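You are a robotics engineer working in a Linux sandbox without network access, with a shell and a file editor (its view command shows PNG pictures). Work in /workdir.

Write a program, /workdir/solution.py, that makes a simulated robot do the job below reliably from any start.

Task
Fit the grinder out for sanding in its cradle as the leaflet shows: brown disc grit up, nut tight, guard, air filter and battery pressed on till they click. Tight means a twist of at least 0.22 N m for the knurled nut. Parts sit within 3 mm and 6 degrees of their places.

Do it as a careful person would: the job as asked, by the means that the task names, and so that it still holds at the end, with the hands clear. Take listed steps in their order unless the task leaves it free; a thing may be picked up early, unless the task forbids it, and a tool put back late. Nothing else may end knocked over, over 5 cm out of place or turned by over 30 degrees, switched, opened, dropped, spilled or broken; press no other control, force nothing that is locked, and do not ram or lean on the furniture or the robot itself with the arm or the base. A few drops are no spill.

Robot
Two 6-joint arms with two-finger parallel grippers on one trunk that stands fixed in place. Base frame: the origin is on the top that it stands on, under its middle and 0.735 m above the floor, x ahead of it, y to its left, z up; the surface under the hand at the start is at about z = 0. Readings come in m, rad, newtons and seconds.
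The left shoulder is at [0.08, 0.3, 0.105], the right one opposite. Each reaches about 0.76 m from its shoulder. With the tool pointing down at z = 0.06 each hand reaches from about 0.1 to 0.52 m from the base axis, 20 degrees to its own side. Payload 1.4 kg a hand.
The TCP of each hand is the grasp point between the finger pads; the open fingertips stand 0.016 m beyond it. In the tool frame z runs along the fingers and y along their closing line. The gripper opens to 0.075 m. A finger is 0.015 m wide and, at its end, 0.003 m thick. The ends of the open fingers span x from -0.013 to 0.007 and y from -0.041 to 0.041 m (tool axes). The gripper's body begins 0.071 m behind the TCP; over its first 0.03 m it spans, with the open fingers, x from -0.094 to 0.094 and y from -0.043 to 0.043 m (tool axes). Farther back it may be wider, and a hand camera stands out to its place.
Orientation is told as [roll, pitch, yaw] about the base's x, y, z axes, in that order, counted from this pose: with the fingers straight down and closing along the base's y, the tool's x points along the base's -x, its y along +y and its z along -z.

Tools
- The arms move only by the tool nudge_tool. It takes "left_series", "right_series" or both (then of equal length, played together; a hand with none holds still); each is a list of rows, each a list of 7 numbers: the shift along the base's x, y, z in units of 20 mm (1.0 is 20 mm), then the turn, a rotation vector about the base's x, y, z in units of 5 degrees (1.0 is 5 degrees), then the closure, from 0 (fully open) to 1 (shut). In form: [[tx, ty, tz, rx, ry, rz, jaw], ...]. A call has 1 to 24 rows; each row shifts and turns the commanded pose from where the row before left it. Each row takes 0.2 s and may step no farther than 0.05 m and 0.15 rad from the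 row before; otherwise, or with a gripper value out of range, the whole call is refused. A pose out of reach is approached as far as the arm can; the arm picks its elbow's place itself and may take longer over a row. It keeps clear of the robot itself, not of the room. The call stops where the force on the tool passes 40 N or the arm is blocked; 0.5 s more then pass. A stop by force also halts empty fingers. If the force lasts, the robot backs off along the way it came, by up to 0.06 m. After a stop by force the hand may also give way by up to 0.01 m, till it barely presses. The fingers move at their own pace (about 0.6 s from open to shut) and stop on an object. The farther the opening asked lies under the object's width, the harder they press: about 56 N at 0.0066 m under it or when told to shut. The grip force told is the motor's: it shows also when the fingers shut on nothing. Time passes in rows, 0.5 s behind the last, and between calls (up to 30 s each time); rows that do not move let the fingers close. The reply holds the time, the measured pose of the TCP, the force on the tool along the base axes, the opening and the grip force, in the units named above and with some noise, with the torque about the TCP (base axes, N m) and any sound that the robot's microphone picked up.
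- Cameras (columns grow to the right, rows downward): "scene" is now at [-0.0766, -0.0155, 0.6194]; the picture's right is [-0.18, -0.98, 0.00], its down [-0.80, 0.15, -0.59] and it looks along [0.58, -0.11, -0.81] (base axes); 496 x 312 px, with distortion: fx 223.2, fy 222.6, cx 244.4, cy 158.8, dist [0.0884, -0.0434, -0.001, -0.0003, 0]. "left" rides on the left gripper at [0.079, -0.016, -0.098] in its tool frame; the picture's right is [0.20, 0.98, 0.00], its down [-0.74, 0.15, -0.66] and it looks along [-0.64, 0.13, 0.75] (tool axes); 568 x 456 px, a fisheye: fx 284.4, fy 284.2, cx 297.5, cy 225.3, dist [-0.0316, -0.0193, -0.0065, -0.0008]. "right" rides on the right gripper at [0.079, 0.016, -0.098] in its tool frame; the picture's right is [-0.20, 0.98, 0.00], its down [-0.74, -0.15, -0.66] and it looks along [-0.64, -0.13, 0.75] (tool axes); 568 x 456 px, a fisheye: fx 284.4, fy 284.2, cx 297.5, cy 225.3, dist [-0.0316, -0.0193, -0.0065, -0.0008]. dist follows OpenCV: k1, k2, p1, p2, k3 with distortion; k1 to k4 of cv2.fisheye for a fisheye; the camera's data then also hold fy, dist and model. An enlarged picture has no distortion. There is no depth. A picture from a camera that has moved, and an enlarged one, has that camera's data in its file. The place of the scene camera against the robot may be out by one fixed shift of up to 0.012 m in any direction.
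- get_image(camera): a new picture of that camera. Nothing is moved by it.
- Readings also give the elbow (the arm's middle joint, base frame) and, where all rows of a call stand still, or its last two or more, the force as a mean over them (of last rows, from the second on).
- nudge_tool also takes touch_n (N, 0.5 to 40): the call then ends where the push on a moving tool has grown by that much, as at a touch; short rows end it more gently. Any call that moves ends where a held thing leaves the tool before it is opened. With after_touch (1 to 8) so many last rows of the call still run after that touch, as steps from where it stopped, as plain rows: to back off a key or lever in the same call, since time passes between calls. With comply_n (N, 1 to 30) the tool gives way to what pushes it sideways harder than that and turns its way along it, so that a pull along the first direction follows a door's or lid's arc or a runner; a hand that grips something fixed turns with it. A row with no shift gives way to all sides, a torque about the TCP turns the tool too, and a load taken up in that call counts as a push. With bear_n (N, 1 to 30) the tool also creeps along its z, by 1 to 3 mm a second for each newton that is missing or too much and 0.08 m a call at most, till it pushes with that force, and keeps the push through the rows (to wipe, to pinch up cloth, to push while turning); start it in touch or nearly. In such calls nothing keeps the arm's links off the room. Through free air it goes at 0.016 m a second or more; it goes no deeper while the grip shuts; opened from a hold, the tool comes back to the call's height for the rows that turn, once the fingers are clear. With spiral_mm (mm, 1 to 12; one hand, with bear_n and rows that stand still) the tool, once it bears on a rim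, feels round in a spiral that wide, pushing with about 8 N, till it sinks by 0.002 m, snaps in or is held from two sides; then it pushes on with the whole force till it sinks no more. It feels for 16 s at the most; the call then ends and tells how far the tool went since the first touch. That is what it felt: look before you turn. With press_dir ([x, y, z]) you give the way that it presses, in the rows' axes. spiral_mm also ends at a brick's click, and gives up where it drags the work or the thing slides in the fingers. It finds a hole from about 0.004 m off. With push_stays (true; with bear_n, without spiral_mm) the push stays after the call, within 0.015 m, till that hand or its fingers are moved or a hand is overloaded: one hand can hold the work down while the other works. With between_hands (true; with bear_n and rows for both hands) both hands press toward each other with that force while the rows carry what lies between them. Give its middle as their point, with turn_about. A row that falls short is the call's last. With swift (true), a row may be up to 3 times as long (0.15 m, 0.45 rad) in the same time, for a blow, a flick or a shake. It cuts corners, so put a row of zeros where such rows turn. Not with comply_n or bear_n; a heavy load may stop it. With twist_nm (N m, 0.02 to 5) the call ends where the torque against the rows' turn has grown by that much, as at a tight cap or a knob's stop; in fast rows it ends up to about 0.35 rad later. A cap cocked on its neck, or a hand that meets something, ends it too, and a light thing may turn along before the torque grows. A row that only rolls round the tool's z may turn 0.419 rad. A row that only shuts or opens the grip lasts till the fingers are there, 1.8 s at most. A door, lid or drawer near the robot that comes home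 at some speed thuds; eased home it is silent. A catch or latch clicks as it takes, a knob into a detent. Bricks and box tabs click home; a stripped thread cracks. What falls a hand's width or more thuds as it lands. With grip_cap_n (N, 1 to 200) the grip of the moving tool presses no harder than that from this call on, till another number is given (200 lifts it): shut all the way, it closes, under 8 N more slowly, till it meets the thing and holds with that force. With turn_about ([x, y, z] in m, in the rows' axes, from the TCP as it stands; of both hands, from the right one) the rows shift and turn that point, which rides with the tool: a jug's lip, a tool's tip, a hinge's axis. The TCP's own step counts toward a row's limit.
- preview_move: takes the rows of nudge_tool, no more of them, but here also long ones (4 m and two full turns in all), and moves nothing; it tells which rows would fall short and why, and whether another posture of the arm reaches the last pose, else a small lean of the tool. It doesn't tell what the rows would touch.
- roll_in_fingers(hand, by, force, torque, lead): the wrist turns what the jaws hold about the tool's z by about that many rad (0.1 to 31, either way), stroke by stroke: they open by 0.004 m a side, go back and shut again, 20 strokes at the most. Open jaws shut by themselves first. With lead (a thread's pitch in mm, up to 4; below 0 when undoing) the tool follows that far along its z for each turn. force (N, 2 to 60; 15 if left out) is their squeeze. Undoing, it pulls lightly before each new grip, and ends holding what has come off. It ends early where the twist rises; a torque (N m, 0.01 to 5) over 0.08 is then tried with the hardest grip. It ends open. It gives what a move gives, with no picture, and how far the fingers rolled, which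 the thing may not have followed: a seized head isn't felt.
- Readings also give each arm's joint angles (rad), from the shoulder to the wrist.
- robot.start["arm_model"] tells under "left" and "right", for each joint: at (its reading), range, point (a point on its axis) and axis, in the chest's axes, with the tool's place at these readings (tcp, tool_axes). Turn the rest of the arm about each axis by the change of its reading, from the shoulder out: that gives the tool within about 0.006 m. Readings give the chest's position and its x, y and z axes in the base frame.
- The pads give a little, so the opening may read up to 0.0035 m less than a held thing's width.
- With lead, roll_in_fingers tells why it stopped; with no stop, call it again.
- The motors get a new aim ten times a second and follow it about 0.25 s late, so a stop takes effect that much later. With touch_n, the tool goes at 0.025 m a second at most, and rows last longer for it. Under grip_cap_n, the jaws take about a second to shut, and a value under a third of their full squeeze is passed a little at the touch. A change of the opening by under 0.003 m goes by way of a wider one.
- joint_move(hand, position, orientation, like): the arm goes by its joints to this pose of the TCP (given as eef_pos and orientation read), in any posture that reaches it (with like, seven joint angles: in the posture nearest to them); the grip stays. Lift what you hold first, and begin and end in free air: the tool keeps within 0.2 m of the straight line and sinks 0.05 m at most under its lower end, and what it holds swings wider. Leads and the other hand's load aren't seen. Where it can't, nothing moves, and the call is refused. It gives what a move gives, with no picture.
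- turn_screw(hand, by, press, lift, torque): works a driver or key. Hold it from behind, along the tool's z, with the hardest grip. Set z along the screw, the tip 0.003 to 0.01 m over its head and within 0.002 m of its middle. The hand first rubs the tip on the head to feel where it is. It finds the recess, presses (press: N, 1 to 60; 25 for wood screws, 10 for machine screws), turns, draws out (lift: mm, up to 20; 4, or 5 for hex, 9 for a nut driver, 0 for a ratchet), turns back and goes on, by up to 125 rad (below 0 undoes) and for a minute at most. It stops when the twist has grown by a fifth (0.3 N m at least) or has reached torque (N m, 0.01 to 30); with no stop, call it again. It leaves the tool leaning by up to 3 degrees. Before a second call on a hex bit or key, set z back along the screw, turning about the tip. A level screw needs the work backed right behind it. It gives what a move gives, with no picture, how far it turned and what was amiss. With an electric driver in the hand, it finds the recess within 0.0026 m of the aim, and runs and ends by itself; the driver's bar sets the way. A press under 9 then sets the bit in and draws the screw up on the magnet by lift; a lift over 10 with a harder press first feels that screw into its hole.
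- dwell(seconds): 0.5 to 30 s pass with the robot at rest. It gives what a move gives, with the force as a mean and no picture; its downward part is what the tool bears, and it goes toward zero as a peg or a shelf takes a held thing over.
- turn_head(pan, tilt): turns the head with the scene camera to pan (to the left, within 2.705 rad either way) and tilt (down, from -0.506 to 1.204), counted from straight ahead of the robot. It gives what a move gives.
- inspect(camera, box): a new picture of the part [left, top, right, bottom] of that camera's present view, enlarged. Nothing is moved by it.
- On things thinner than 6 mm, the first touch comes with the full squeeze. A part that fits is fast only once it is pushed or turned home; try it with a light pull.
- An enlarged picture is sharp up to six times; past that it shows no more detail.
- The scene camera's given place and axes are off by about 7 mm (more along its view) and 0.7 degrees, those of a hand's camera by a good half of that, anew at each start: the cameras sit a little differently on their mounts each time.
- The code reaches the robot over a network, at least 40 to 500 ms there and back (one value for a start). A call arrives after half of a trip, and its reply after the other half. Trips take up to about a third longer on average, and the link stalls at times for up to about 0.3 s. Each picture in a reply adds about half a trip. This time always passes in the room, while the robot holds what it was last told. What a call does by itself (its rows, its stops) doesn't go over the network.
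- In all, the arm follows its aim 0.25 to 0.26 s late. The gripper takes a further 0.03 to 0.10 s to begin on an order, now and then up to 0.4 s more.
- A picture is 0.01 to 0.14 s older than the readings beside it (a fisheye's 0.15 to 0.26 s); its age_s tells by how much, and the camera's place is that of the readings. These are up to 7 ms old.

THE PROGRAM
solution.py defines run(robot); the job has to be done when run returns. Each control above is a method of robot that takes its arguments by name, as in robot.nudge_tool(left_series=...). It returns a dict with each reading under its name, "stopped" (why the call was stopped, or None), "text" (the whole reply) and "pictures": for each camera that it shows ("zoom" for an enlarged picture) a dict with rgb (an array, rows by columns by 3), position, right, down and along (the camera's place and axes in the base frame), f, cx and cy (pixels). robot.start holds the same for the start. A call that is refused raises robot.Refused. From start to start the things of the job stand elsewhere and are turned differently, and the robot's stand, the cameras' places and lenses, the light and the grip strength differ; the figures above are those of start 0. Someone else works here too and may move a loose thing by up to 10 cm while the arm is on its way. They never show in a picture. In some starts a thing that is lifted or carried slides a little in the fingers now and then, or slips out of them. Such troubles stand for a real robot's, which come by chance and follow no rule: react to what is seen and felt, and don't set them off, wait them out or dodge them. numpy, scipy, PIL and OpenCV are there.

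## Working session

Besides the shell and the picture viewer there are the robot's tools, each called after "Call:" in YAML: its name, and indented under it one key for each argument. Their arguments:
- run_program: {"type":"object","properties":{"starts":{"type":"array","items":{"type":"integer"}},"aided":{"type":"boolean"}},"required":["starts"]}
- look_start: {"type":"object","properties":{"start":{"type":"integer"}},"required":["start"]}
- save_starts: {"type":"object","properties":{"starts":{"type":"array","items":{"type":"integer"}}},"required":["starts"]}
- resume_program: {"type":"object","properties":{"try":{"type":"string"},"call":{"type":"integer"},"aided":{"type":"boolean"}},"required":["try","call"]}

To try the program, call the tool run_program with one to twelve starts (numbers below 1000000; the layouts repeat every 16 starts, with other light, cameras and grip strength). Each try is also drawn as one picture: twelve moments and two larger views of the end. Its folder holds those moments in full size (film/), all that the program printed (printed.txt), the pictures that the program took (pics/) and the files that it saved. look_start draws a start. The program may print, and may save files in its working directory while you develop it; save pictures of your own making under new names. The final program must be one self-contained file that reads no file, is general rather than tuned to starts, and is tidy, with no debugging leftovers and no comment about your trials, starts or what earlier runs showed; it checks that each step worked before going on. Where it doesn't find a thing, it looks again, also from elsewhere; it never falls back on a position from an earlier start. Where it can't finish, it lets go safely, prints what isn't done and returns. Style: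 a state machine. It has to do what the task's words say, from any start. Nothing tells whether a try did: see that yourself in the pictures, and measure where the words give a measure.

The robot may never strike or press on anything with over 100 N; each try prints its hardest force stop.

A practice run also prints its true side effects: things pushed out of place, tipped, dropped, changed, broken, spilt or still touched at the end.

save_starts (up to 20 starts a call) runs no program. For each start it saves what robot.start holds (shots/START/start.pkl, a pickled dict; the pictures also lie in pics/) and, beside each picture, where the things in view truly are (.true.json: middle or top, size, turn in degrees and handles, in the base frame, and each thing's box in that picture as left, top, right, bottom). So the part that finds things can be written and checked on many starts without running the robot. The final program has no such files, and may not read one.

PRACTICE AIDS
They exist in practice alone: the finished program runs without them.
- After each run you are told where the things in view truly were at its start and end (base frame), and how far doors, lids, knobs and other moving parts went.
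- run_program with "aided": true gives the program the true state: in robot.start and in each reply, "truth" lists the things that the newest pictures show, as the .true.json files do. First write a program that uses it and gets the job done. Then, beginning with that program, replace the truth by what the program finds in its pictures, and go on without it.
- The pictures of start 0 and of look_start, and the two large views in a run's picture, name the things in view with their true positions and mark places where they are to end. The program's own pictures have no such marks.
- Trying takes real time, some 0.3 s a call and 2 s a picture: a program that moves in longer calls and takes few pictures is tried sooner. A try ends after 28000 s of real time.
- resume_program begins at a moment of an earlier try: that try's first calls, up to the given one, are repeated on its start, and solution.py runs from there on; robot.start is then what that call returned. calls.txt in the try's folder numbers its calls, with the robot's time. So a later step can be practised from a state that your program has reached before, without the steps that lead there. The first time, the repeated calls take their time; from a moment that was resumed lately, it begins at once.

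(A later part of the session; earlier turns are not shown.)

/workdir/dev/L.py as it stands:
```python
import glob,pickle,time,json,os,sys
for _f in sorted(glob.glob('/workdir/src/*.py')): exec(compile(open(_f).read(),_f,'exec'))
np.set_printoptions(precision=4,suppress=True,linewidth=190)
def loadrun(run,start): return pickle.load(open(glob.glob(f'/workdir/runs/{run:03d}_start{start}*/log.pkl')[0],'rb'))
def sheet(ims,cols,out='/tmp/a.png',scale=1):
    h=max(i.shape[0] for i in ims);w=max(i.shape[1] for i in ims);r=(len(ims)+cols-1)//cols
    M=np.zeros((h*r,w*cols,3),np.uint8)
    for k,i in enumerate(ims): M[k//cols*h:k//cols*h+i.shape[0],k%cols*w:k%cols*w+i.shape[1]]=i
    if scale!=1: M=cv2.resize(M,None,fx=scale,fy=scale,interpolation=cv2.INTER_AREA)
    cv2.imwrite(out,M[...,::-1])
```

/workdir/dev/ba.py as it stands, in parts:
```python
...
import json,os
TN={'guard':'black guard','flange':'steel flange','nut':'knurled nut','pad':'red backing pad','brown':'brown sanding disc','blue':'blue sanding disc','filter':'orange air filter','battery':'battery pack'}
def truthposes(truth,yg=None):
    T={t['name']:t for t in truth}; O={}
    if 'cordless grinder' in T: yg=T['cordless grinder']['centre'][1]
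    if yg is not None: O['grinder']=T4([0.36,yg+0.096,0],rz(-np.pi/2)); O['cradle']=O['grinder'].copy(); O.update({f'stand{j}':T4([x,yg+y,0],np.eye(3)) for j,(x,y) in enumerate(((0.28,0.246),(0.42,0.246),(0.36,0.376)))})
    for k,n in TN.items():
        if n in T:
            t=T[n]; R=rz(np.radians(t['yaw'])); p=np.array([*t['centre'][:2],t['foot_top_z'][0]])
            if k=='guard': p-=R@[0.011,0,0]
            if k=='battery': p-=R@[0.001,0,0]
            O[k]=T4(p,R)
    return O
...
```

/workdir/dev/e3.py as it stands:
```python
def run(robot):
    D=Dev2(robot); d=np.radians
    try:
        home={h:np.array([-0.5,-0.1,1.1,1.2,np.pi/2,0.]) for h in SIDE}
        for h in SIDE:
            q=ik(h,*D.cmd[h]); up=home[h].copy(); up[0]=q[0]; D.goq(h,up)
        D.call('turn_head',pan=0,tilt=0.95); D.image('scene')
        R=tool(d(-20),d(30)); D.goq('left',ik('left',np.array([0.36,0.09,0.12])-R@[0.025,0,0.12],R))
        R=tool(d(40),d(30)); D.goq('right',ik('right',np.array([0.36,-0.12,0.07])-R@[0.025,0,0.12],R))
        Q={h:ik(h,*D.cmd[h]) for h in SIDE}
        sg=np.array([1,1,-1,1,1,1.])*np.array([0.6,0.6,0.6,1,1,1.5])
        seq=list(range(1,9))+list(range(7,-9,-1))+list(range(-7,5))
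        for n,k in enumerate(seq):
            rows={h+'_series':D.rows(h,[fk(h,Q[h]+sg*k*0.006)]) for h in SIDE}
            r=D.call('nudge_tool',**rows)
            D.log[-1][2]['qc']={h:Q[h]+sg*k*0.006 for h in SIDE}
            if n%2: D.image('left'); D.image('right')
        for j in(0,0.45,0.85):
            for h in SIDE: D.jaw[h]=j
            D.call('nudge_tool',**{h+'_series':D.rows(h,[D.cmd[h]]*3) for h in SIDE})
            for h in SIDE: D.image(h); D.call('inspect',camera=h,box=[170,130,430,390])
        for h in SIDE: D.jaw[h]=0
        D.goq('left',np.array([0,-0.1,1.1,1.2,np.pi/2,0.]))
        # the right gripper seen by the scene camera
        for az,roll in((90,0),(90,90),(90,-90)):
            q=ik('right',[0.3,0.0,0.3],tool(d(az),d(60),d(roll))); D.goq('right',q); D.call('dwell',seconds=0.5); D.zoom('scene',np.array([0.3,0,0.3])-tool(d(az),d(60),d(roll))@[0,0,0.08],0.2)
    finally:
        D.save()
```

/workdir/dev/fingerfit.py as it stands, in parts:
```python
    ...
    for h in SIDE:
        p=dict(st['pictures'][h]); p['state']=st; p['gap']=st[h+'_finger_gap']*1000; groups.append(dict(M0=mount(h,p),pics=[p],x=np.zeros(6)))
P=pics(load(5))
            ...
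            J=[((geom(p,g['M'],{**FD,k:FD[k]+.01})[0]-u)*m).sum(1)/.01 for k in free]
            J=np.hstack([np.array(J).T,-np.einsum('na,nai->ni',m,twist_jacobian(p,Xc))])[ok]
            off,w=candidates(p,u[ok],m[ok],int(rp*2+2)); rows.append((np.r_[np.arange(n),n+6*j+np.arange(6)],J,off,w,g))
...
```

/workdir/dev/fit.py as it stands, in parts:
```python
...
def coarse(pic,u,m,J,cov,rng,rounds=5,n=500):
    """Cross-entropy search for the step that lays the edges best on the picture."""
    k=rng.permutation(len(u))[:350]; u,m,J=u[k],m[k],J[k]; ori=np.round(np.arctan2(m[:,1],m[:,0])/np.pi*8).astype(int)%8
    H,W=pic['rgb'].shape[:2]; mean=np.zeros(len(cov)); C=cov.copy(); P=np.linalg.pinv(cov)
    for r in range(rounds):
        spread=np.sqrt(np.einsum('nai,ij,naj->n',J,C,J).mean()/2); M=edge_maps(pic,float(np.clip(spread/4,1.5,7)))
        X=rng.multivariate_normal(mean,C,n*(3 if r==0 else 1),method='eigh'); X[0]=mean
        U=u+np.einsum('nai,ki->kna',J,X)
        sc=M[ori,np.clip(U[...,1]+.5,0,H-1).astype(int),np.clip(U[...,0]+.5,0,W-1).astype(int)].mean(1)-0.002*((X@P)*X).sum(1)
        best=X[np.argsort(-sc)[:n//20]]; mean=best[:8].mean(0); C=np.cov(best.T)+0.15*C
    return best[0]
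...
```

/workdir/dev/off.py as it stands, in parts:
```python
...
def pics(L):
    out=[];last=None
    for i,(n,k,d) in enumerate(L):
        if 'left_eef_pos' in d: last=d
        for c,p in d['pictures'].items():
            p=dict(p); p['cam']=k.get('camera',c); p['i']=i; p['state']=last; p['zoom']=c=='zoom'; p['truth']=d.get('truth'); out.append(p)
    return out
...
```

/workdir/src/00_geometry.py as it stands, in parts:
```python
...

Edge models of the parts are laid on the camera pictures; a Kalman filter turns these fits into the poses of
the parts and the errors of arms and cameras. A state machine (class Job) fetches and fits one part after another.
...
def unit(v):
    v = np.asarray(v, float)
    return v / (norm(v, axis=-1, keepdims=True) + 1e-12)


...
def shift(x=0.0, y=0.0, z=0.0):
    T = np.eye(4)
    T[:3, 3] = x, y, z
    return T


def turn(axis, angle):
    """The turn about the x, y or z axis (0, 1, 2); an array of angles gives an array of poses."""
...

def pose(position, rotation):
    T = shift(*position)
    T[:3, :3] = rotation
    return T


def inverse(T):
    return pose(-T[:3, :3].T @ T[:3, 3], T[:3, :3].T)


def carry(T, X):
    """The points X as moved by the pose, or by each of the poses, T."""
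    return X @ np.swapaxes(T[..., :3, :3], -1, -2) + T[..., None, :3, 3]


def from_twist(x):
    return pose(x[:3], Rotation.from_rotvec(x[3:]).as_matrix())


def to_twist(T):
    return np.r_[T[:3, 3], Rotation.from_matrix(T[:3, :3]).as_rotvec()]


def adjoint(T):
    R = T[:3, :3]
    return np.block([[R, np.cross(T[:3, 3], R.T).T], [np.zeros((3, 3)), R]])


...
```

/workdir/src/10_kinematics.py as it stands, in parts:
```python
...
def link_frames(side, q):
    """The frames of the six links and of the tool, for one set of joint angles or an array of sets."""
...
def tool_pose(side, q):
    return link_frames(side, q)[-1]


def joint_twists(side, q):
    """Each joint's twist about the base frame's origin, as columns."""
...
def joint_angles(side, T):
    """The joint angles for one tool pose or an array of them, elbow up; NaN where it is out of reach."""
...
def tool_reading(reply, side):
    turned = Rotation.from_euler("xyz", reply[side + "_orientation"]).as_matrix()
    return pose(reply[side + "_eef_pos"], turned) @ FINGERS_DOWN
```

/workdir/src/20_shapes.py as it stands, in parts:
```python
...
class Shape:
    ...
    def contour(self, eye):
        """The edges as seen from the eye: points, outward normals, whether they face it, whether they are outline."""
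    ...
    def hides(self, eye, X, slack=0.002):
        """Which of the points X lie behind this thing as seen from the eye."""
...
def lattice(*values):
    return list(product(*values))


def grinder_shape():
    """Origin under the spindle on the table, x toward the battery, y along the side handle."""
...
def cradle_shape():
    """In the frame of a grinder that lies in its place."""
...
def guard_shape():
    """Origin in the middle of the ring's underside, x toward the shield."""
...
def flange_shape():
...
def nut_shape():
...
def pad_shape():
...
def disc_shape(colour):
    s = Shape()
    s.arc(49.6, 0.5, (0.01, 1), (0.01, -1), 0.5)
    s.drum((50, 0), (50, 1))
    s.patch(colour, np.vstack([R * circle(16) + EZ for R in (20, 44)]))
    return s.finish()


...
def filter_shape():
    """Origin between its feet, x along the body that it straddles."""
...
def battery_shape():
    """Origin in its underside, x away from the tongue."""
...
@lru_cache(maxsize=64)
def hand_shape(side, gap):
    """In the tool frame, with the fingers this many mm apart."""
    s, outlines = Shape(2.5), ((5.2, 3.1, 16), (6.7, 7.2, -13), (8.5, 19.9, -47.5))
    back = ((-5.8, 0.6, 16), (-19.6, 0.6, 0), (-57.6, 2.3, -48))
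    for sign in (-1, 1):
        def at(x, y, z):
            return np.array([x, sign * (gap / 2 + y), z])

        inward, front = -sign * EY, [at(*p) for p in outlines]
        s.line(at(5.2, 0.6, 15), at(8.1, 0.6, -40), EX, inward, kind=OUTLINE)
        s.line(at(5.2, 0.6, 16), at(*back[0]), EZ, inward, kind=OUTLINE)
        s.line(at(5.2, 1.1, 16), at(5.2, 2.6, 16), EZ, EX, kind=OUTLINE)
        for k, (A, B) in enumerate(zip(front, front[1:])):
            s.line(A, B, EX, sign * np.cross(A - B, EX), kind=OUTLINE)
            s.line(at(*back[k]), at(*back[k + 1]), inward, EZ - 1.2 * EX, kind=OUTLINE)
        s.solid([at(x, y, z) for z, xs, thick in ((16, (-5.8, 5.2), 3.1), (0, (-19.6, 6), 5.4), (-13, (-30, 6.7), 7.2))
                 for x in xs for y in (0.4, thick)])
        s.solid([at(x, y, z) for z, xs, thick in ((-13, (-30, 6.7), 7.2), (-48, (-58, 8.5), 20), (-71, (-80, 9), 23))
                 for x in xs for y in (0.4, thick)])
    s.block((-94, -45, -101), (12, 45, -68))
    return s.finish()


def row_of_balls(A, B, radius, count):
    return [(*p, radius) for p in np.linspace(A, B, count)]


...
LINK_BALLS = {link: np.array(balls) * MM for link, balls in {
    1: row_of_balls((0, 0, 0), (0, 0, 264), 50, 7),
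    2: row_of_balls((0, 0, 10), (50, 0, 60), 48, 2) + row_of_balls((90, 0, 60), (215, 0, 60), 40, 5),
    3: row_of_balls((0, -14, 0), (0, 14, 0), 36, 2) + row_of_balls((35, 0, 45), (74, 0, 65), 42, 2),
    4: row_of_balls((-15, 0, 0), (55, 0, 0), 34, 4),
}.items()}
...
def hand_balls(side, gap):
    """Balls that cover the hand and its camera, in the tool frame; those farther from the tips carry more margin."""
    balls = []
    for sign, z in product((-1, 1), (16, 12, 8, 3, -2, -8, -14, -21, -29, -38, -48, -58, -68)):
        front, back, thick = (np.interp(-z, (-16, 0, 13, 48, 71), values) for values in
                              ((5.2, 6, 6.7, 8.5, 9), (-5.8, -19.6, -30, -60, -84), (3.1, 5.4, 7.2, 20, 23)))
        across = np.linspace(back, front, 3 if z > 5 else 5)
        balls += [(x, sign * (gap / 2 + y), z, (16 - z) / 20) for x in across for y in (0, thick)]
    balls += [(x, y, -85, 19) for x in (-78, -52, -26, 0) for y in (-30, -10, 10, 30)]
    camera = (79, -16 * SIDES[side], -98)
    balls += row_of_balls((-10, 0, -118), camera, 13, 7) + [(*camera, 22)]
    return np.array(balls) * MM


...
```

View /tmp/a.png

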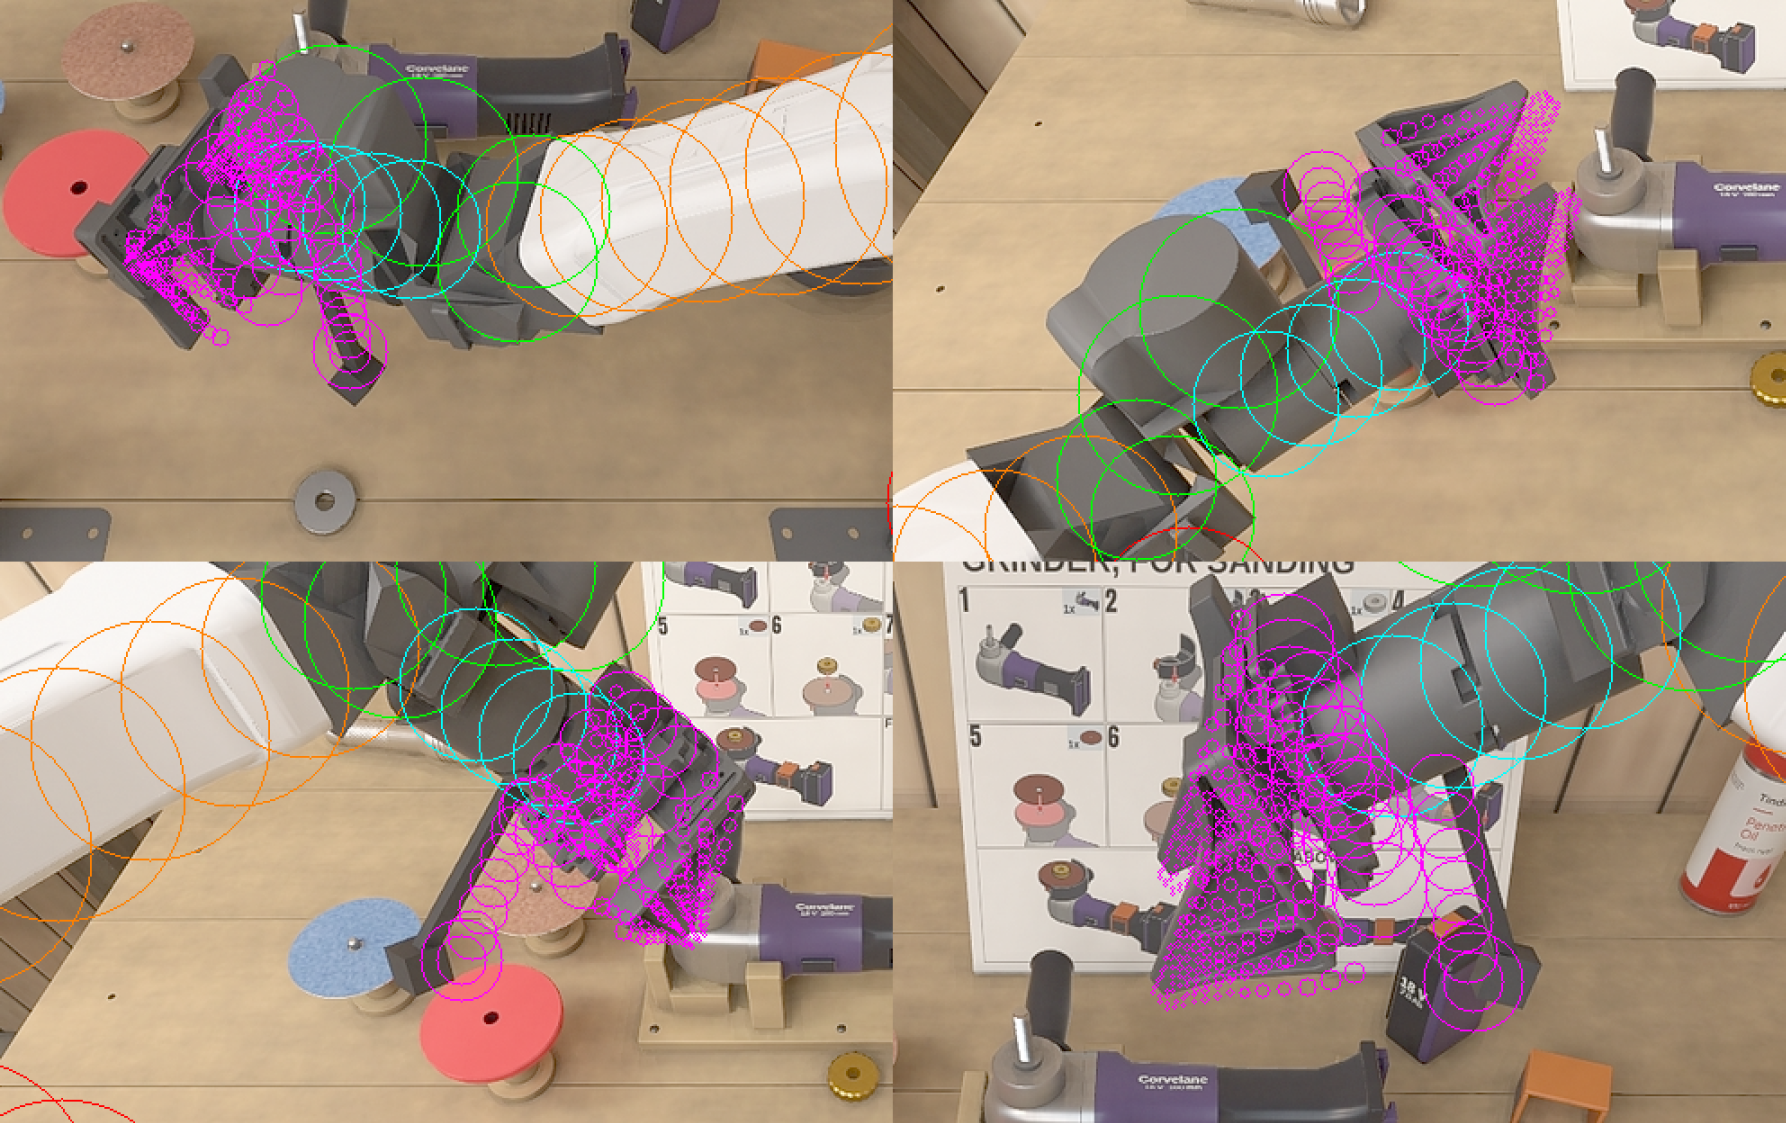

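```bash
cd /workdir && python3 - <<'E'
s=open('src/20_shapes.py').read()
s=s.replace("""    camera = (79, -16 * SIDES[side], -98)
    balls += row_of_balls((-10, 0, -118), camera, 13, 7) + [(*camera, 22)]""","""    camera = (87, -17 * SIDES[side], -108)
    balls += row_of_balls((-10, 0, -127), camera, 13, 7) + [(*camera, 24)]""")
s=s.replace("def hand_shape(side, gap):","def hand_shape(gap):")
open('src/20_shapes.py','w').write(s)
E
cat > src/30_vision.py <<'E'
# ---------------------------------------------------------------------------------------------------------------------
# Pictures, and fitting shapes to them
# ---------------------------------------------------------------------------------------------------------------------

# Middle and spread of each colour against the table's, in log(red / green), log(blue / green) and log(brightness).
COLOURS = {
    "dark": ((-0.25, 0.45, -1.0), (0.25, 0.4, 0.45)),
    "purple": ((-0.05, 0.8, -0.6), (0.2, 0.25, 0.5)),
    "grey": ((-0.15, 0.25, -0.1), (0.2, 0.13, 0.7)),
    "gold": ((0.1, -0.8, -0.5), (0.2, 0.35, 0.6)),
    "orange": ((0.5, -0.4, -0.1), (0.2, 0.35, 0.5)),
    "red": ((1.1, 0.35, -0.2), (0.35, 0.25, 0.5)),
    "brown": ((0.2, 0.1, 0.0), (0.1, 0.13, 0.4)),
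    "blue": ((-0.5, 0.65, 0.1), (0.2, 0.25, 0.5)),
    "white": ((-0.18, 0.27, 0.6), (0.1, 0.12, 0.3)),
}


def camera_pose(data):
    axes = Rotation.from_matrix(np.array([data["right"], data["down"], data["along"]]).T)
    return pose(data["position"], axes.as_matrix())


class Picture:
    """A camera's picture and its lens. Points are given in the camera's frame."""

    def __init__(self, camera, data):
        self.camera, self.rgb, self.model, self.dist = camera, data["rgb"], data.get("model"), data.get("dist")
        self.focal, self.centre = np.array([data["f"], data.get("fy", data["f"])]), np.array([data["cx"], data["cy"]])
        self.size = np.array(self.rgb.shape[1::-1])
        self.log = np.log(cv2.GaussianBlur(self.rgb.astype(np.float32), (0, 0), 0.8) + 25)
        self.covered = np.ones(self.rgb.shape[:2], bool)
        self.table_tint = self._directed = None

    @classmethod
    def joined(cls, tiles):
        """One picture out of enlarged ones from the same camera pose."""
        focal = np.mean([tile.focal[0] for tile in tiles])
        low = np.min([-tile.centre / tile.focal for tile in tiles], 0) * focal
        high = np.max([(tile.size - tile.centre) / tile.focal for tile in tiles], 0) * focal
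        size = tuple((high - low).astype(int))
        rgb, covered = np.zeros((*size[::-1], 3), np.uint8), np.zeros(size[::-1], bool)
        for tile in tiles:
            scale = focal / tile.focal
            warp = np.c_[np.diag(scale), -low - scale * tile.centre]
            inside = cv2.warpAffine(np.full(tile.rgb.shape[:2], 255, np.uint8), warp, size) == 255
            rgb[inside] = cv2.warpAffine(tile.rgb, warp, size, flags=cv2.INTER_CUBIC)[inside]
            covered |= inside
        whole = cls(tiles[0].camera, {"rgb": rgb, "f": focal, "cx": -low[0], "cy": -low[1]})
        whole.covered = cv2.erode(covered.astype(np.uint8), np.ones((7, 7))) > 0
        return whole

    def project(self, X):
        side, k = X[..., :2], self.dist
        if self.model == "fisheye":
            angle = np.minimum(np.arctan2(norm(side, axis=-1), X[..., 2]), 1.3)[..., None]
            side = unit(side) * angle * np.polyval([*k[3::-1], 1], angle ** 2)
        else:
            side = side / np.maximum(X[..., 2:], MM)
        if self.model == "radial":
            r2 = np.minimum((side ** 2).sum(-1, keepdims=True), 2.2)
            skew = np.array([k[3], k[2]])
            side = side * (np.polyval([k[4], k[1], k[0], 1], r2) + 2 * (side @ skew)[..., None]) + skew * r2
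        return side * self.focal + self.centre

    def value_at(self, layer, u):
        u = np.clip(u + 0.5, 0, self.size - 1).astype(int)
        return layer[..., u[..., 1], u[..., 0]]

    def shows(self, X):
        u = self.project(X)
        return ((u > 3) & (u < self.size - 4)).all(-1) & (unit(X)[..., 2] > 0.47) & self.value_at(self.covered, u)

    def edges_of(self, shape, T, hidden):
        """The visible edge samples of a shape at pose T: pixels, pixel normals, and the pixels' rates by its twist."""
        eye = inverse(T)[:3, 3]
        X, normal, facing, outline = shape.contour(eye)
        k = np.flatnonzero(facing & self.shows(carry(T, X)))
        k = k[~shape.hides(eye, X[k] + 0.0004 * normal[k] * outline[k, None])]
        k = k[~hidden(carry(T, X[k]))]
        u = self.project(carry(T, X[k]))
        rate = np.stack([(self.project(carry(T, X[k] + 1e-5 * axis)) - u) / 1e-5 for axis in np.eye(3)], 2)
        along = unit(np.einsum("nij,nj->ni", rate, shape.direction[k]))
        return u, along[:, ::-1] * (-1, 1), np.concatenate([rate, np.cross(X[k, None], rate)], 2)

    def edge_layers(self, blur):
        """For eight directions, how much more edge there is near each pixel than in its surroundings."""
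        if self._directed is None:
            gx, gy = cv2.Sobel(self.log, cv2.CV_32F, 1, 0) / 4, cv2.Sobel(self.log, cv2.CV_32F, 0, 1) / 4
            xx, xy, yy = (5 * (a * b).mean(2) - 4 * a.mean(2) * b.mean(2) for a, b in ((gx, gx), (gx, gy), (gy, gy)))
            strength, angle = (xx + yy) / (xx + yy + 0.01), 0.5 * np.arctan2(2 * xy, xx - yy)
            self._directed = {0: [strength * np.cos(angle - k * np.pi / 8) ** 12 for k in range(8)]}
        if blur not in self._directed:
            layers = (np.sqrt(cv2.GaussianBlur(a, (0, 0), blur) * blur / 2 + 0.01) for a in self._directed[0])
            self._directed[blur] = np.array([a - 0.8 * cv2.blur(a, (int(6 * blur + 9),) * 2) for a in layers])
        return self._directed[blur]

    def edge_match(self, U, normals, blur):
        """How well each of the sets of edge pixels U lies on edges of the right direction."""
        direction = np.round(np.arctan2(normals[:, 1], normals[:, 0]) / np.pi * 8).astype(int) % 8
        U = np.clip(U + 0.5, 0, self.size - 1).astype(int)
        return self.edge_layers(blur)[direction, U[..., 1], U[..., 0]].mean(-1)

    def edges_across(self, u, normals, reach):
        """The offsets and weights of the four strongest edges along each normal."""
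        steps, along = np.arange(-reach - 2, reach + 3)[:, None], normals[:, None, ::-1] * (-1, 1)
        grids = [(u[:, None] + steps * normals[:, None] + k * along).astype(np.float32) for k in range(-2, 3)]
        profile = np.mean([cv2.remap(self.log, grid, None, cv2.INTER_LINEAR, borderMode=cv2.BORDER_REPLICATE)
                           for grid in grids], 0)
        slope = profile[:, 2:] - profile[:, :-2]
        strength = np.sqrt((slope ** 2).mean(2) + 4 * slope.var(2))
        before, here, after = strength[:, :-2], strength[:, 1:-1], strength[:, 2:]
        peaks = np.where((here >= before) & (here > after), here, 0)
        best = np.arange(len(u))[:, None], np.argsort(-peaks, 1)[:, :4]
        fine = 0.5 * (before - after)[best] / np.minimum((before - 2 * here + after)[best], -1e-9)
        peaks = peaks[best]
        weights = peaks ** 2 / (peaks ** 2 + 0.06 ** 2) * np.sqrt(peaks / (peaks[:, :1] + 1e-9))
        return best[1] - reach + np.clip(fine, -1, 1), weights

    def tints(self):
        log = np.log(cv2.GaussianBlur(self.rgb.astype(np.float32), (0, 0), 1.0) + 8)
        return np.dstack([log[..., 0] - log[..., 1], log[..., 2] - log[..., 1], log.mean(2)])

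    def colour_layers(self, table):
        """For each colour, how well each pixel has it; the points given lie on the bare table."""
        tints = self.tints()
        tints -= np.median(self.value_at(np.moveaxis(tints, 2, 0), self.project(table)), 1)
        return {name: np.exp(-0.125 * (((tints - np.float32(middle)) / np.float32(spread)) ** 2).sum(2) ** 2)
                for name, (middle, spread) in COLOURS.items()}


def pixel_spread(rates, covariance):
    return np.sqrt(np.einsum("nai,ij,naj->n", rates, covariance, rates).mean() / 2)


def rough_fit(picture, u, normals, rates, covariance):
    """Cross-entropy search for the twist that lays the edges best on the picture."""
    random = np.random.default_rng(0)
    some = random.permutation(len(u))[:300]
    u, normals, rates = u[some], normals[some], rates[some]
    prior, mean = np.linalg.inv(covariance), np.zeros(6)
    for count in (2000, 600, 600, 600, 600):
        blur = min((1.5, 2.5, 4.0, 7.0), key=lambda b: abs(b - pixel_spread(rates, covariance) / 4))
        twists = np.vstack([mean, random.multivariate_normal(mean, covariance, count, method="eigh")])
        scores = picture.edge_match(u + np.einsum("nai,ki->kna", rates, twists), normals, blur)
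        best = twists[np.argsort(0.002 * (twists @ prior * twists).sum(1) - scores)[:30]]
        mean, covariance = best[:8].mean(0), np.cov(best.T) + 0.15 * covariance
    return best[0]


@dataclass
class Fit:
    """What a picture tells about a twist, in information form; quality is the share of the edges that were found."""
    quality: float = 0.0
    count: int = 0
    information: np.ndarray = None
    pull: np.ndarray = None


def fit_edges(picture, shape, T, covariance, hidden):
    """Fits the shape, expected at pose T in the camera's frame with this covariance of its twist."""
    twist, prior, fit = np.zeros(6), np.linalg.inv(covariance), Fit()
    u, normals, rates = picture.edges_of(shape, T, hidden)
    if len(u) < 15:
        return fit
    if pixel_spread(rates, covariance) > 2.0:
        twist = rough_fit(picture, u, normals, rates, covariance)
    for widening in (4.0, 2.0, 1.0):
        u, normals, rates = picture.edges_of(shape, T @ from_twist(twist), hidden)
        if len(u) < 15:
            return Fit()
        per_mm = norm(rates[:, :, :3], axis=(1, 2)) * MM / np.sqrt(2)
        blur, error = np.maximum(0.7, 0.17 * per_mm), np.hypot(0.35, 0.22 * per_mm)
        offsets, weights = picture.edges_across(u, normals, int(2 * widening * np.median(blur)) + 2)
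        J = np.einsum("na,nai->ni", normals, rates)
        offsets = offsets + (J @ twist)[:, None]
        for narrowing in (1.4, 1.2, 1.0, 1.0):
            likely = weights * np.exp(-0.5 * ((offsets - (J @ twist)[:, None]).T / (blur * widening * narrowing)).T ** 2)
            found = likely.sum(1) / (likely.sum(1) + 0.15)
            target = (likely * offsets).sum(1) / (likely.sum(1) + 1e-12)
            # Neighbouring samples share their errors, so a whole fit counts only as a few independent ones.
            weight = found / error ** 2 * min(0.3, (40 if widening > 1 else 16) / (found.sum() + 1e-9))
            fit = Fit(found.mean(), len(u), J.T @ (J * weight[:, None]), J.T @ (weight * target))
            twist = np.linalg.solve(prior + fit.information, fit.pull)
    return fit


E
cat > src/40_world.py <<'E'
# ---------------------------------------------------------------------------------------------------------------------
# What is known about the room: a Kalman filter over the things' poses and the errors of the arms and cameras
# ---------------------------------------------------------------------------------------------------------------------

JOINT_OFFSET = np.array([12, 12, 12, 25, 30, 40]) * 1e-3
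JOINT_SLACK = np.array([3.0, 2.0, 2.0, 3.5, 3.5, 3.5]) * 1e-3
FAIR_FIT, GOOD_FIT = 0.42, 0.55


def spread(shifts, turns):
    """The covariance of a twist, from its deviations in mm and in degrees."""
    return np.diag(np.r_[np.broadcast_to(shifts, 3) * MM, np.broadcast_to(turns, 3) * DEG] ** 2)


class World:
    """Each unknown is a pose against its parent, or a set of six joint errors. The hands are frames too."""

    def __init__(self):
        self.value, self.parent, self.slot, self.shapes = {}, {}, {}, {}
        self.covariance = np.zeros((0, 0))
        self.joints, self.gap = {}, {}
        for side in SIDES:
            self.put(side + " offset", np.zeros(6), np.diag(JOINT_OFFSET ** 2))
            self.put(side + " slack", np.zeros(6), np.diag(JOINT_SLACK ** 2))

    def put(self, name, value, covariance, parent=None):
        if name not in self.slot:
            self.slot[name] = slice(len(self.covariance), len(self.covariance) + 6)
            self.covariance = np.pad(self.covariance, (0, 6))
        k = self.slot[name]
        self.value[name], self.parent[name] = value, parent
        self.covariance[k, :] = self.covariance[:, k] = 0
        self.covariance[k, k] = covariance

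    def add(self, name, shape, T, covariance, parent=None):
        self.put(name, T, covariance, parent)
        self.shapes[name] = shape

    def forget(self, name):
        self.shapes.pop(name, None)

    def loosen(self, name, covariance):
        self.covariance[self.slot[name], self.slot[name]] += covariance

    def read_arm(self, side, joints, gap):
        """Takes new readings; the slack in the joints is drawn anew the farther they have gone."""
        moved = np.abs(joints - self.joints.get(side, joints))
        keep, k = np.exp(-moved.sum() / 1.5 - np.minimum(moved, 0.01) * 20), self.slot[side + " slack"]
        self.value[side + " slack"] = self.value[side + " slack"] * keep
        self.covariance[k, :] *= keep[:, None]
        self.covariance[:, k] *= keep
        self.covariance[k, k] += np.diag((1 - keep ** 2) * JOINT_SLACK ** 2)
        self.joints[side], self.gap[side] = joints, gap

    def joint_error(self, side):
        return self.value[side + " offset"] + self.value[side + " slack"]

    def true_joints(self, side):
        return self.joints[side] + self.joint_error(side)

    def frame(self, name):
        """A frame's pose, and the rates of its twist about the base frame's origin by all unknowns."""
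        J = np.zeros((6, len(self.covariance)))
        if name is None:
            return np.eye(4), J
        if name in SIDES:
            q = self.true_joints(name)
            J[:, self.slot[name + " offset"]] = J[:, self.slot[name + " slack"]] = joint_twists(name, q)
            return tool_pose(name, q), J
        T, J = self.frame(self.parent[name])
        T = T @ self.value[name]
        J[:, self.slot[name]] = adjoint(T)
        return T, J

    def pose(self, name):
        return self.frame(name)[0]

    def relative(self, name, base):
        """The pose of one frame in another, and the rates of its own twist."""
        (T, J), (B, K) = self.frame(name), self.frame(base)
        return inverse(B) @ T, adjoint(inverse(T)) @ (J - K)

    def attach(self, name, parent):
        """From now on the thing moves with this parent."""
        T, H = self.relative(name, parent)
        change = np.eye(len(self.covariance))
        change[self.slot[name]] = H
        self.value[name], self.parent[name], self.covariance = T, parent, change @ self.covariance @ change.T

    def update(self, H, information, pull):
        gain = self.covariance @ H.T @ np.linalg.inv(np.eye(6) + information @ H @ self.covariance @ H.T)
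        step = gain @ pull
        self.covariance -= gain @ information @ H @ self.covariance
        self.covariance = (self.covariance + self.covariance.T) / 2
        for name, k in self.slot.items():
            value = self.value[name]
            self.value[name] = value + step[k] if value.ndim == 1 else value @ from_twist(step[k])

    def shape(self, name):
        return hand_shape(round(self.gap[name] / MM * 5) / 5) if name in SIDES else self.shapes[name]

    def arm_balls(self, side):
        frames = link_frames(side, self.true_joints(side))
        return np.vstack([np.c_[carry(frames[link], balls[:, :3]), balls[:, 3]] for link, balls in LINK_BALLS.items()])

    def hider(self, view, but=(), own=None):
        """A test for points in the frame of a camera at pose view: which are hidden by the things or the robot."""
        frames = [(self.shape(name), inverse(self.pose(name)) @ view)
                  for name in (*SIDES, *self.shapes) if name not in but]
        balls = [self.arm_balls(side) for side in SIDES if side != own]
        for side in SIDES.keys() - {own}:
            camera = hand_balls(side, 0)[-8:]
            balls.append(np.c_[carry(self.pose(side), camera[:, :3]), camera[:, 3]])
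        balls = np.vstack(balls)
        centres, radii = carry(inverse(view), balls[:, :3]), balls[:, 3]

        def hidden(X):
            along = unit(X) @ centres.T
            crossed = ((centres ** 2).sum(1) - along ** 2 < radii ** 2) & (along > 0) & (along < norm(X, axis=1)[:, None])
            result = crossed.any(1)
            for shape, T in frames:
                result[~result] = shape.hides(T[:3, 3], carry(T, X[~result]))
            return result

        return hidden

    def eye(self, camera):
        return self.pose(camera + " camera")

    def fit(self, picture, name):
        T, H = self.relative(name, picture.camera + " camera")
        hidden = self.hider(self.eye(picture.camera), (name,), picture.camera)
        return fit_edges(picture, self.shape(name), T, H @ self.covariance @ H.T + spread(0.05, 0.02), hidden), H

    def observe(self, picture, name, needed=FAIR_FIT):
        """Fits one thing, or a hand's fingers, to the picture and learns from that if the fit is good enough."""
        fit, H = self.fit(picture, name)
        if fit.quality >= needed:
            self.update(H, fit.information, fit.pull)
        return fit


E
cat > /tmp/h.py <<'E'
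exec(open('/workdir/dev/L.py').read())
TN={'guard':'black guard','flange':'steel flange','nut':'knurled nut','pad':'red backing pad','brown':'brown sanding disc','blue':'blue sanding disc','filter':'orange air filter','battery':'battery pack'}
S=dict(grinder=grinder_shape(),cradle=cradle_shape(),guard=guard_shape(),flange=flange_shape(),nut=nut_shape(),pad=pad_shape(),brown=disc_shape('brown'),blue=disc_shape('blue'),filter=filter_shape(),battery=battery_shape())
stats={}; ims=[]
for s in range(16,32):
    L=loadrun(7 if s<24 else 8,s); tr={}
    for n,k,d in L:
        for t in d.get('truth') or []: tr[t['name']]=t
    W=World(); last=[d for n,k,d in L if 'left_eef_pos' in d][-1]
    for h in SIDES: W.read_arm(h,joint_angles(h,tool_reading(last,h)),last[h+'_finger_gap'])
    Z=[d['pictures']['zoom'] for n,k,d in L if n=='inspect']; pic=Picture.joined([Picture('scene',z) for z in Z])
    W.put('scene camera',camera_pose(Z[0]),spread((6,6,12),0.6))
    yg=tr['red backing pad']['centre'][1]-.246; G=shift(.36,yg+.096)@turn(2,-np.pi/2)
    W.add('cradle',S['cradle'],G,spread((1,1,.1),(.1,.1,.3))); W.add('grinder',S['grinder'],np.eye(4),spread((5,1,.3),(1,.2,.4)),'cradle')
    for k,n in TN.items():
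        if n in tr:
            t=tr[n]; W.add(k,S[k],shift(*t['centre'][:2],t['foot_top_z'][0])@turn(2,t['yaw']*DEG)@shift({'guard':-.0095,'battery':-.002}.get(k,0)),spread((1,1,.1),(.1,.1,1)))
    t0=time.time(); q={k:W.observe(pic,k) for k in ['pad','blue','brown','grinder','cradle']+[k for k in W.shapes if k in('guard','flange','nut','filter','battery')]}
    print(s,round(time.time()-t0,1),' '.join(f'{k}:{f.quality:.2f}/{f.count}' for k,f in q.items()),(to_twist(W.value['grinder'])*1000).round(1))
    view=W.eye('scene'); T=np.moveaxis(pic.tints(),2,0); cells=carry(inverse(view),np.array(lattice(np.arange(.1,.52,.02),np.arange(-.4,.4,.02),[0])))
    cells=cells[pic.shows(cells)&~W.hider(view)(cells)]; wood=np.median(pic.value_at(T,pic.project(cells)),1)
    stats.setdefault('table',[]).append(pic.value_at(T,pic.project(cells)).T-wood)
    X=carry(inverse(view),np.array(lattice([tr['leaflet']['centre'][0]-.08],np.arange(-.1,.1,.01)+tr['leaflet']['centre'][1],[.03,.05]))) if 'leaflet' in tr else None
    if X is not None: stats.setdefault('leaflet',[]).append(pic.value_at(T,pic.project(X)).T-wood)
    for k in W.shapes:
        for c,P in W.shapes[k].patches:
            X=carry(inverse(view)@W.pose(k),P); X=X[pic.shows(X)&~W.hider(view,(k,))(X)]
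            stats.setdefault(k+' '+c,[]).append(pic.value_at(T,pic.project(X)).T-wood)
for k,v in stats.items():
    v=np.vstack(v); print(k,*[np.percentile(v,p,axis=0).round(2) for p in(10,50,90)])
E
python3 /tmp/h.py
```

```text
16 2.3 pad:0.86/125 blue:0.86/104 brown:0.83/104 grinder:0.76/502 cradle:0.72/378 guard:0.83/202 flange:0.79/106 nut:0.79/138 filter:0.83/120 battery:0.84/176 [ 0.5  0.6 -0.  -0.7  1.2 -0.1]
17 1.7 pad:0.86/126 blue:0.86/104 brown:0.83/104 grinder:0.78/523 cradle:0.66/443 guard:0.85/205 flange:0.78/109 nut:0.81/140 filter:0.78/127 battery:0.85/167 [ 0.8  0.4  0.  -2.2  1.2  2.2]
18 1.3 pad:0.86/126 blue:0.86/104 brown:0.82/104 grinder:0.78/516 cradle:0.73/423 guard:0.83/219 flange:0.81/109 nut:0.83/78 filter:0.80/123 battery:0.82/236 [ 0.8  0.3  0.  -2.5  0.5  1.7]
19 1.9 pad:0.85/126 blue:0.86/104 brown:0.83/104 grinder:0.76/522 cradle:0.70/443 guard:0.85/227 flange:0.00/0 nut:0.82/45 filter:0.79/124 battery:0.75/222 [ 0.8  0.5 -0.  -5.6  1.6  2.5]
20 1.8 pad:0.86/126 blue:0.86/104 brown:0.84/104 grinder:0.76/524 cradle:0.70/443 guard:0.82/208 flange:0.78/109 nut:0.80/138 filter:0.77/135 battery:0.78/244 [ 0.8  0.6  0.  -3.5  1.1  2. ]
21 1.7 pad:0.86/126 blue:0.86/104 brown:0.84/104 grinder:0.78/514 cradle:0.71/443 guard:0.84/213 flange:0.81/109 nut:0.77/146 filter:0.83/124 battery:0.80/256 [ 0.7  0.1 -0.  -4.6  1.6  2.5]
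22 1.8 pad:0.86/126 blue:0.86/104 brown:0.84/104 grinder:0.78/520 cradle:0.70/444 guard:0.84/215 flange:0.78/103 nut:0.78/145 filter:0.81/126 battery:0.79/250 [ 0.9  0.2  0.  -7.4  1.2  2. ]
23 1.2 pad:0.86/126 blue:0.86/104 brown:0.84/104 grinder:0.77/524 cradle:0.70/423 guard:0.84/233 flange:0.76/111 nut:0.78/132 filter:0.81/129 battery:0.84/167 [ 0.7  0.5 -0.  -1.8  2.1  2.7]
24 1.6 pad:0.85/126 blue:0.86/104 brown:0.83/104 grinder:0.78/516 cradle:0.71/444 guard:0.83/229 flange:0.78/108 nut:0.69/38 filter:0.84/133 battery:0.81/167 [ 0.8  0.6  0.  -2.   0.7  4.2]
25 1.3 pad:0.86/126 blue:0.86/104 brown:0.84/104 grinder:0.78/523 cradle:0.71/405 guard:0.81/202 flange:0.00/0 nut:0.76/132 filter:0.82/131 battery:0.77/258 [ 0.8  0.4 -0.  -3.8  2.4  0.5]
26 1.4 pad:0.86/124 blue:0.86/104 brown:0.83/104 grinder:0.81/482 cradle:0.74/457 guard:0.83/226 flange:0.80/107 nut:0.00/0 filter:0.80/124 battery:0.82/176 [ 0.7  0.2  0.  -1.5  0.2  3.9]
27 1.0 pad:0.86/125 blue:0.86/104 brown:0.83/104 grinder:0.79/476 cradle:0.72/444 guard:0.84/229 flange:0.77/109 nut:0.76/145 filter:0.81/127 battery:0.73/250 [ 0.5  0.4 -0.  -0.2  1.4  2.9]
28 1.2 pad:0.86/126 blue:0.86/104 brown:0.83/104 grinder:0.77/521 cradle:0.73/449 guard:0.84/242 flange:0.79/103 nut:0.78/146 filter:0.81/134 battery:0.82/202 [ 0.6  0.5 -0.  -0.5  2.1  4.4]
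29 1.2 pad:0.86/126 blue:0.86/104 brown:0.78/104 grinder:0.76/514 cradle:0.70/411 guard:0.83/216 flange:0.79/106 nut:0.80/137 filter:0.81/124 battery:0.77/254 [ 0.9  0.4  0.  -5.8  1.4  1.8]
30 1.3 pad:0.86/125 blue:0.86/104 brown:0.82/104 grinder:0.72/487 cradle:0.71/477 guard:0.86/33 flange:0.79/73 nut:0.82/131 filter:0.76/127 battery:0.85/167 [ 6.8  0.6  0.  -1.1  0.7 -2.6]
31 1.2 pad:0.85/125 blue:0.86/104 brown:0.82/104 grinder:0.70/486 cradle:0.70/477 guard:0.00/0 flange:0.78/108 nut:0.81/130 filter:0.70/70 battery:0.74/221 [ 4.5  0.8 -0.  -3.1  1.8 -2.3]
table [-0.02 -0.02 -0.29] [0. 0. 0.] [0.03 0.02 0.15]
leaflet [-0.18  0.15 -0.66] [-0.17  0.28  0.42] [0.19 0.45 0.59]
grinder purple [-0.15  0.44 -0.55] [-0.01  0.73 -0.5 ] [0.02 0.77 0.01]
grinder dark [-0.22  0.31 -1.1 ] [-0.15  0.36 -0.99] [-0.12  0.41 -0.73]
grinder grey [-0.18  0.19 -0.41] [-0.11  0.24 -0.22] [-0.08  0.3   0.29]
guard dark [-0.22  0.21 -1.13] [-0.16  0.33 -0.84] [-0.09  0.38 -0.61]
guard orange [ 0.28 -0.41 -0.44] [ 0.4  -0.32 -0.19] [ 0.44 -0.07 -0.06]
flange grey [-0.14  0.11 -0.16] [-0.06  0.17 -0.  ] [0.05 0.28 0.12]
nut gold [ 0.1  -1.03 -0.76] [ 0.17 -0.89 -0.57] [ 0.22 -0.6  -0.38]
pad red [ 0.96  0.33 -0.22] [ 1.    0.34 -0.11] [ 1.02  0.35 -0.03]
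brown brown [ 0.18  0.07 -0.2 ] [ 0.2   0.08 -0.09] [0.22 0.1  0.02]
blue blue [-0.47  0.59 -0.09] [-0.45  0.61  0.14] [-0.43  0.63  0.19]
filter orange [ 0.39 -0.47 -0.43] [ 0.43 -0.38 -0.15] [ 0.46 -0.29 -0.05]
battery dark [-0.17  0.17 -1.2 ] [-0.12  0.36 -0.96] [ 0.03  0.75 -0.58]
battery orange [ 0.41 -0.47 -0.26] [ 0.44 -0.41 -0.17] [ 0.45 -0.31 -0.09]
```

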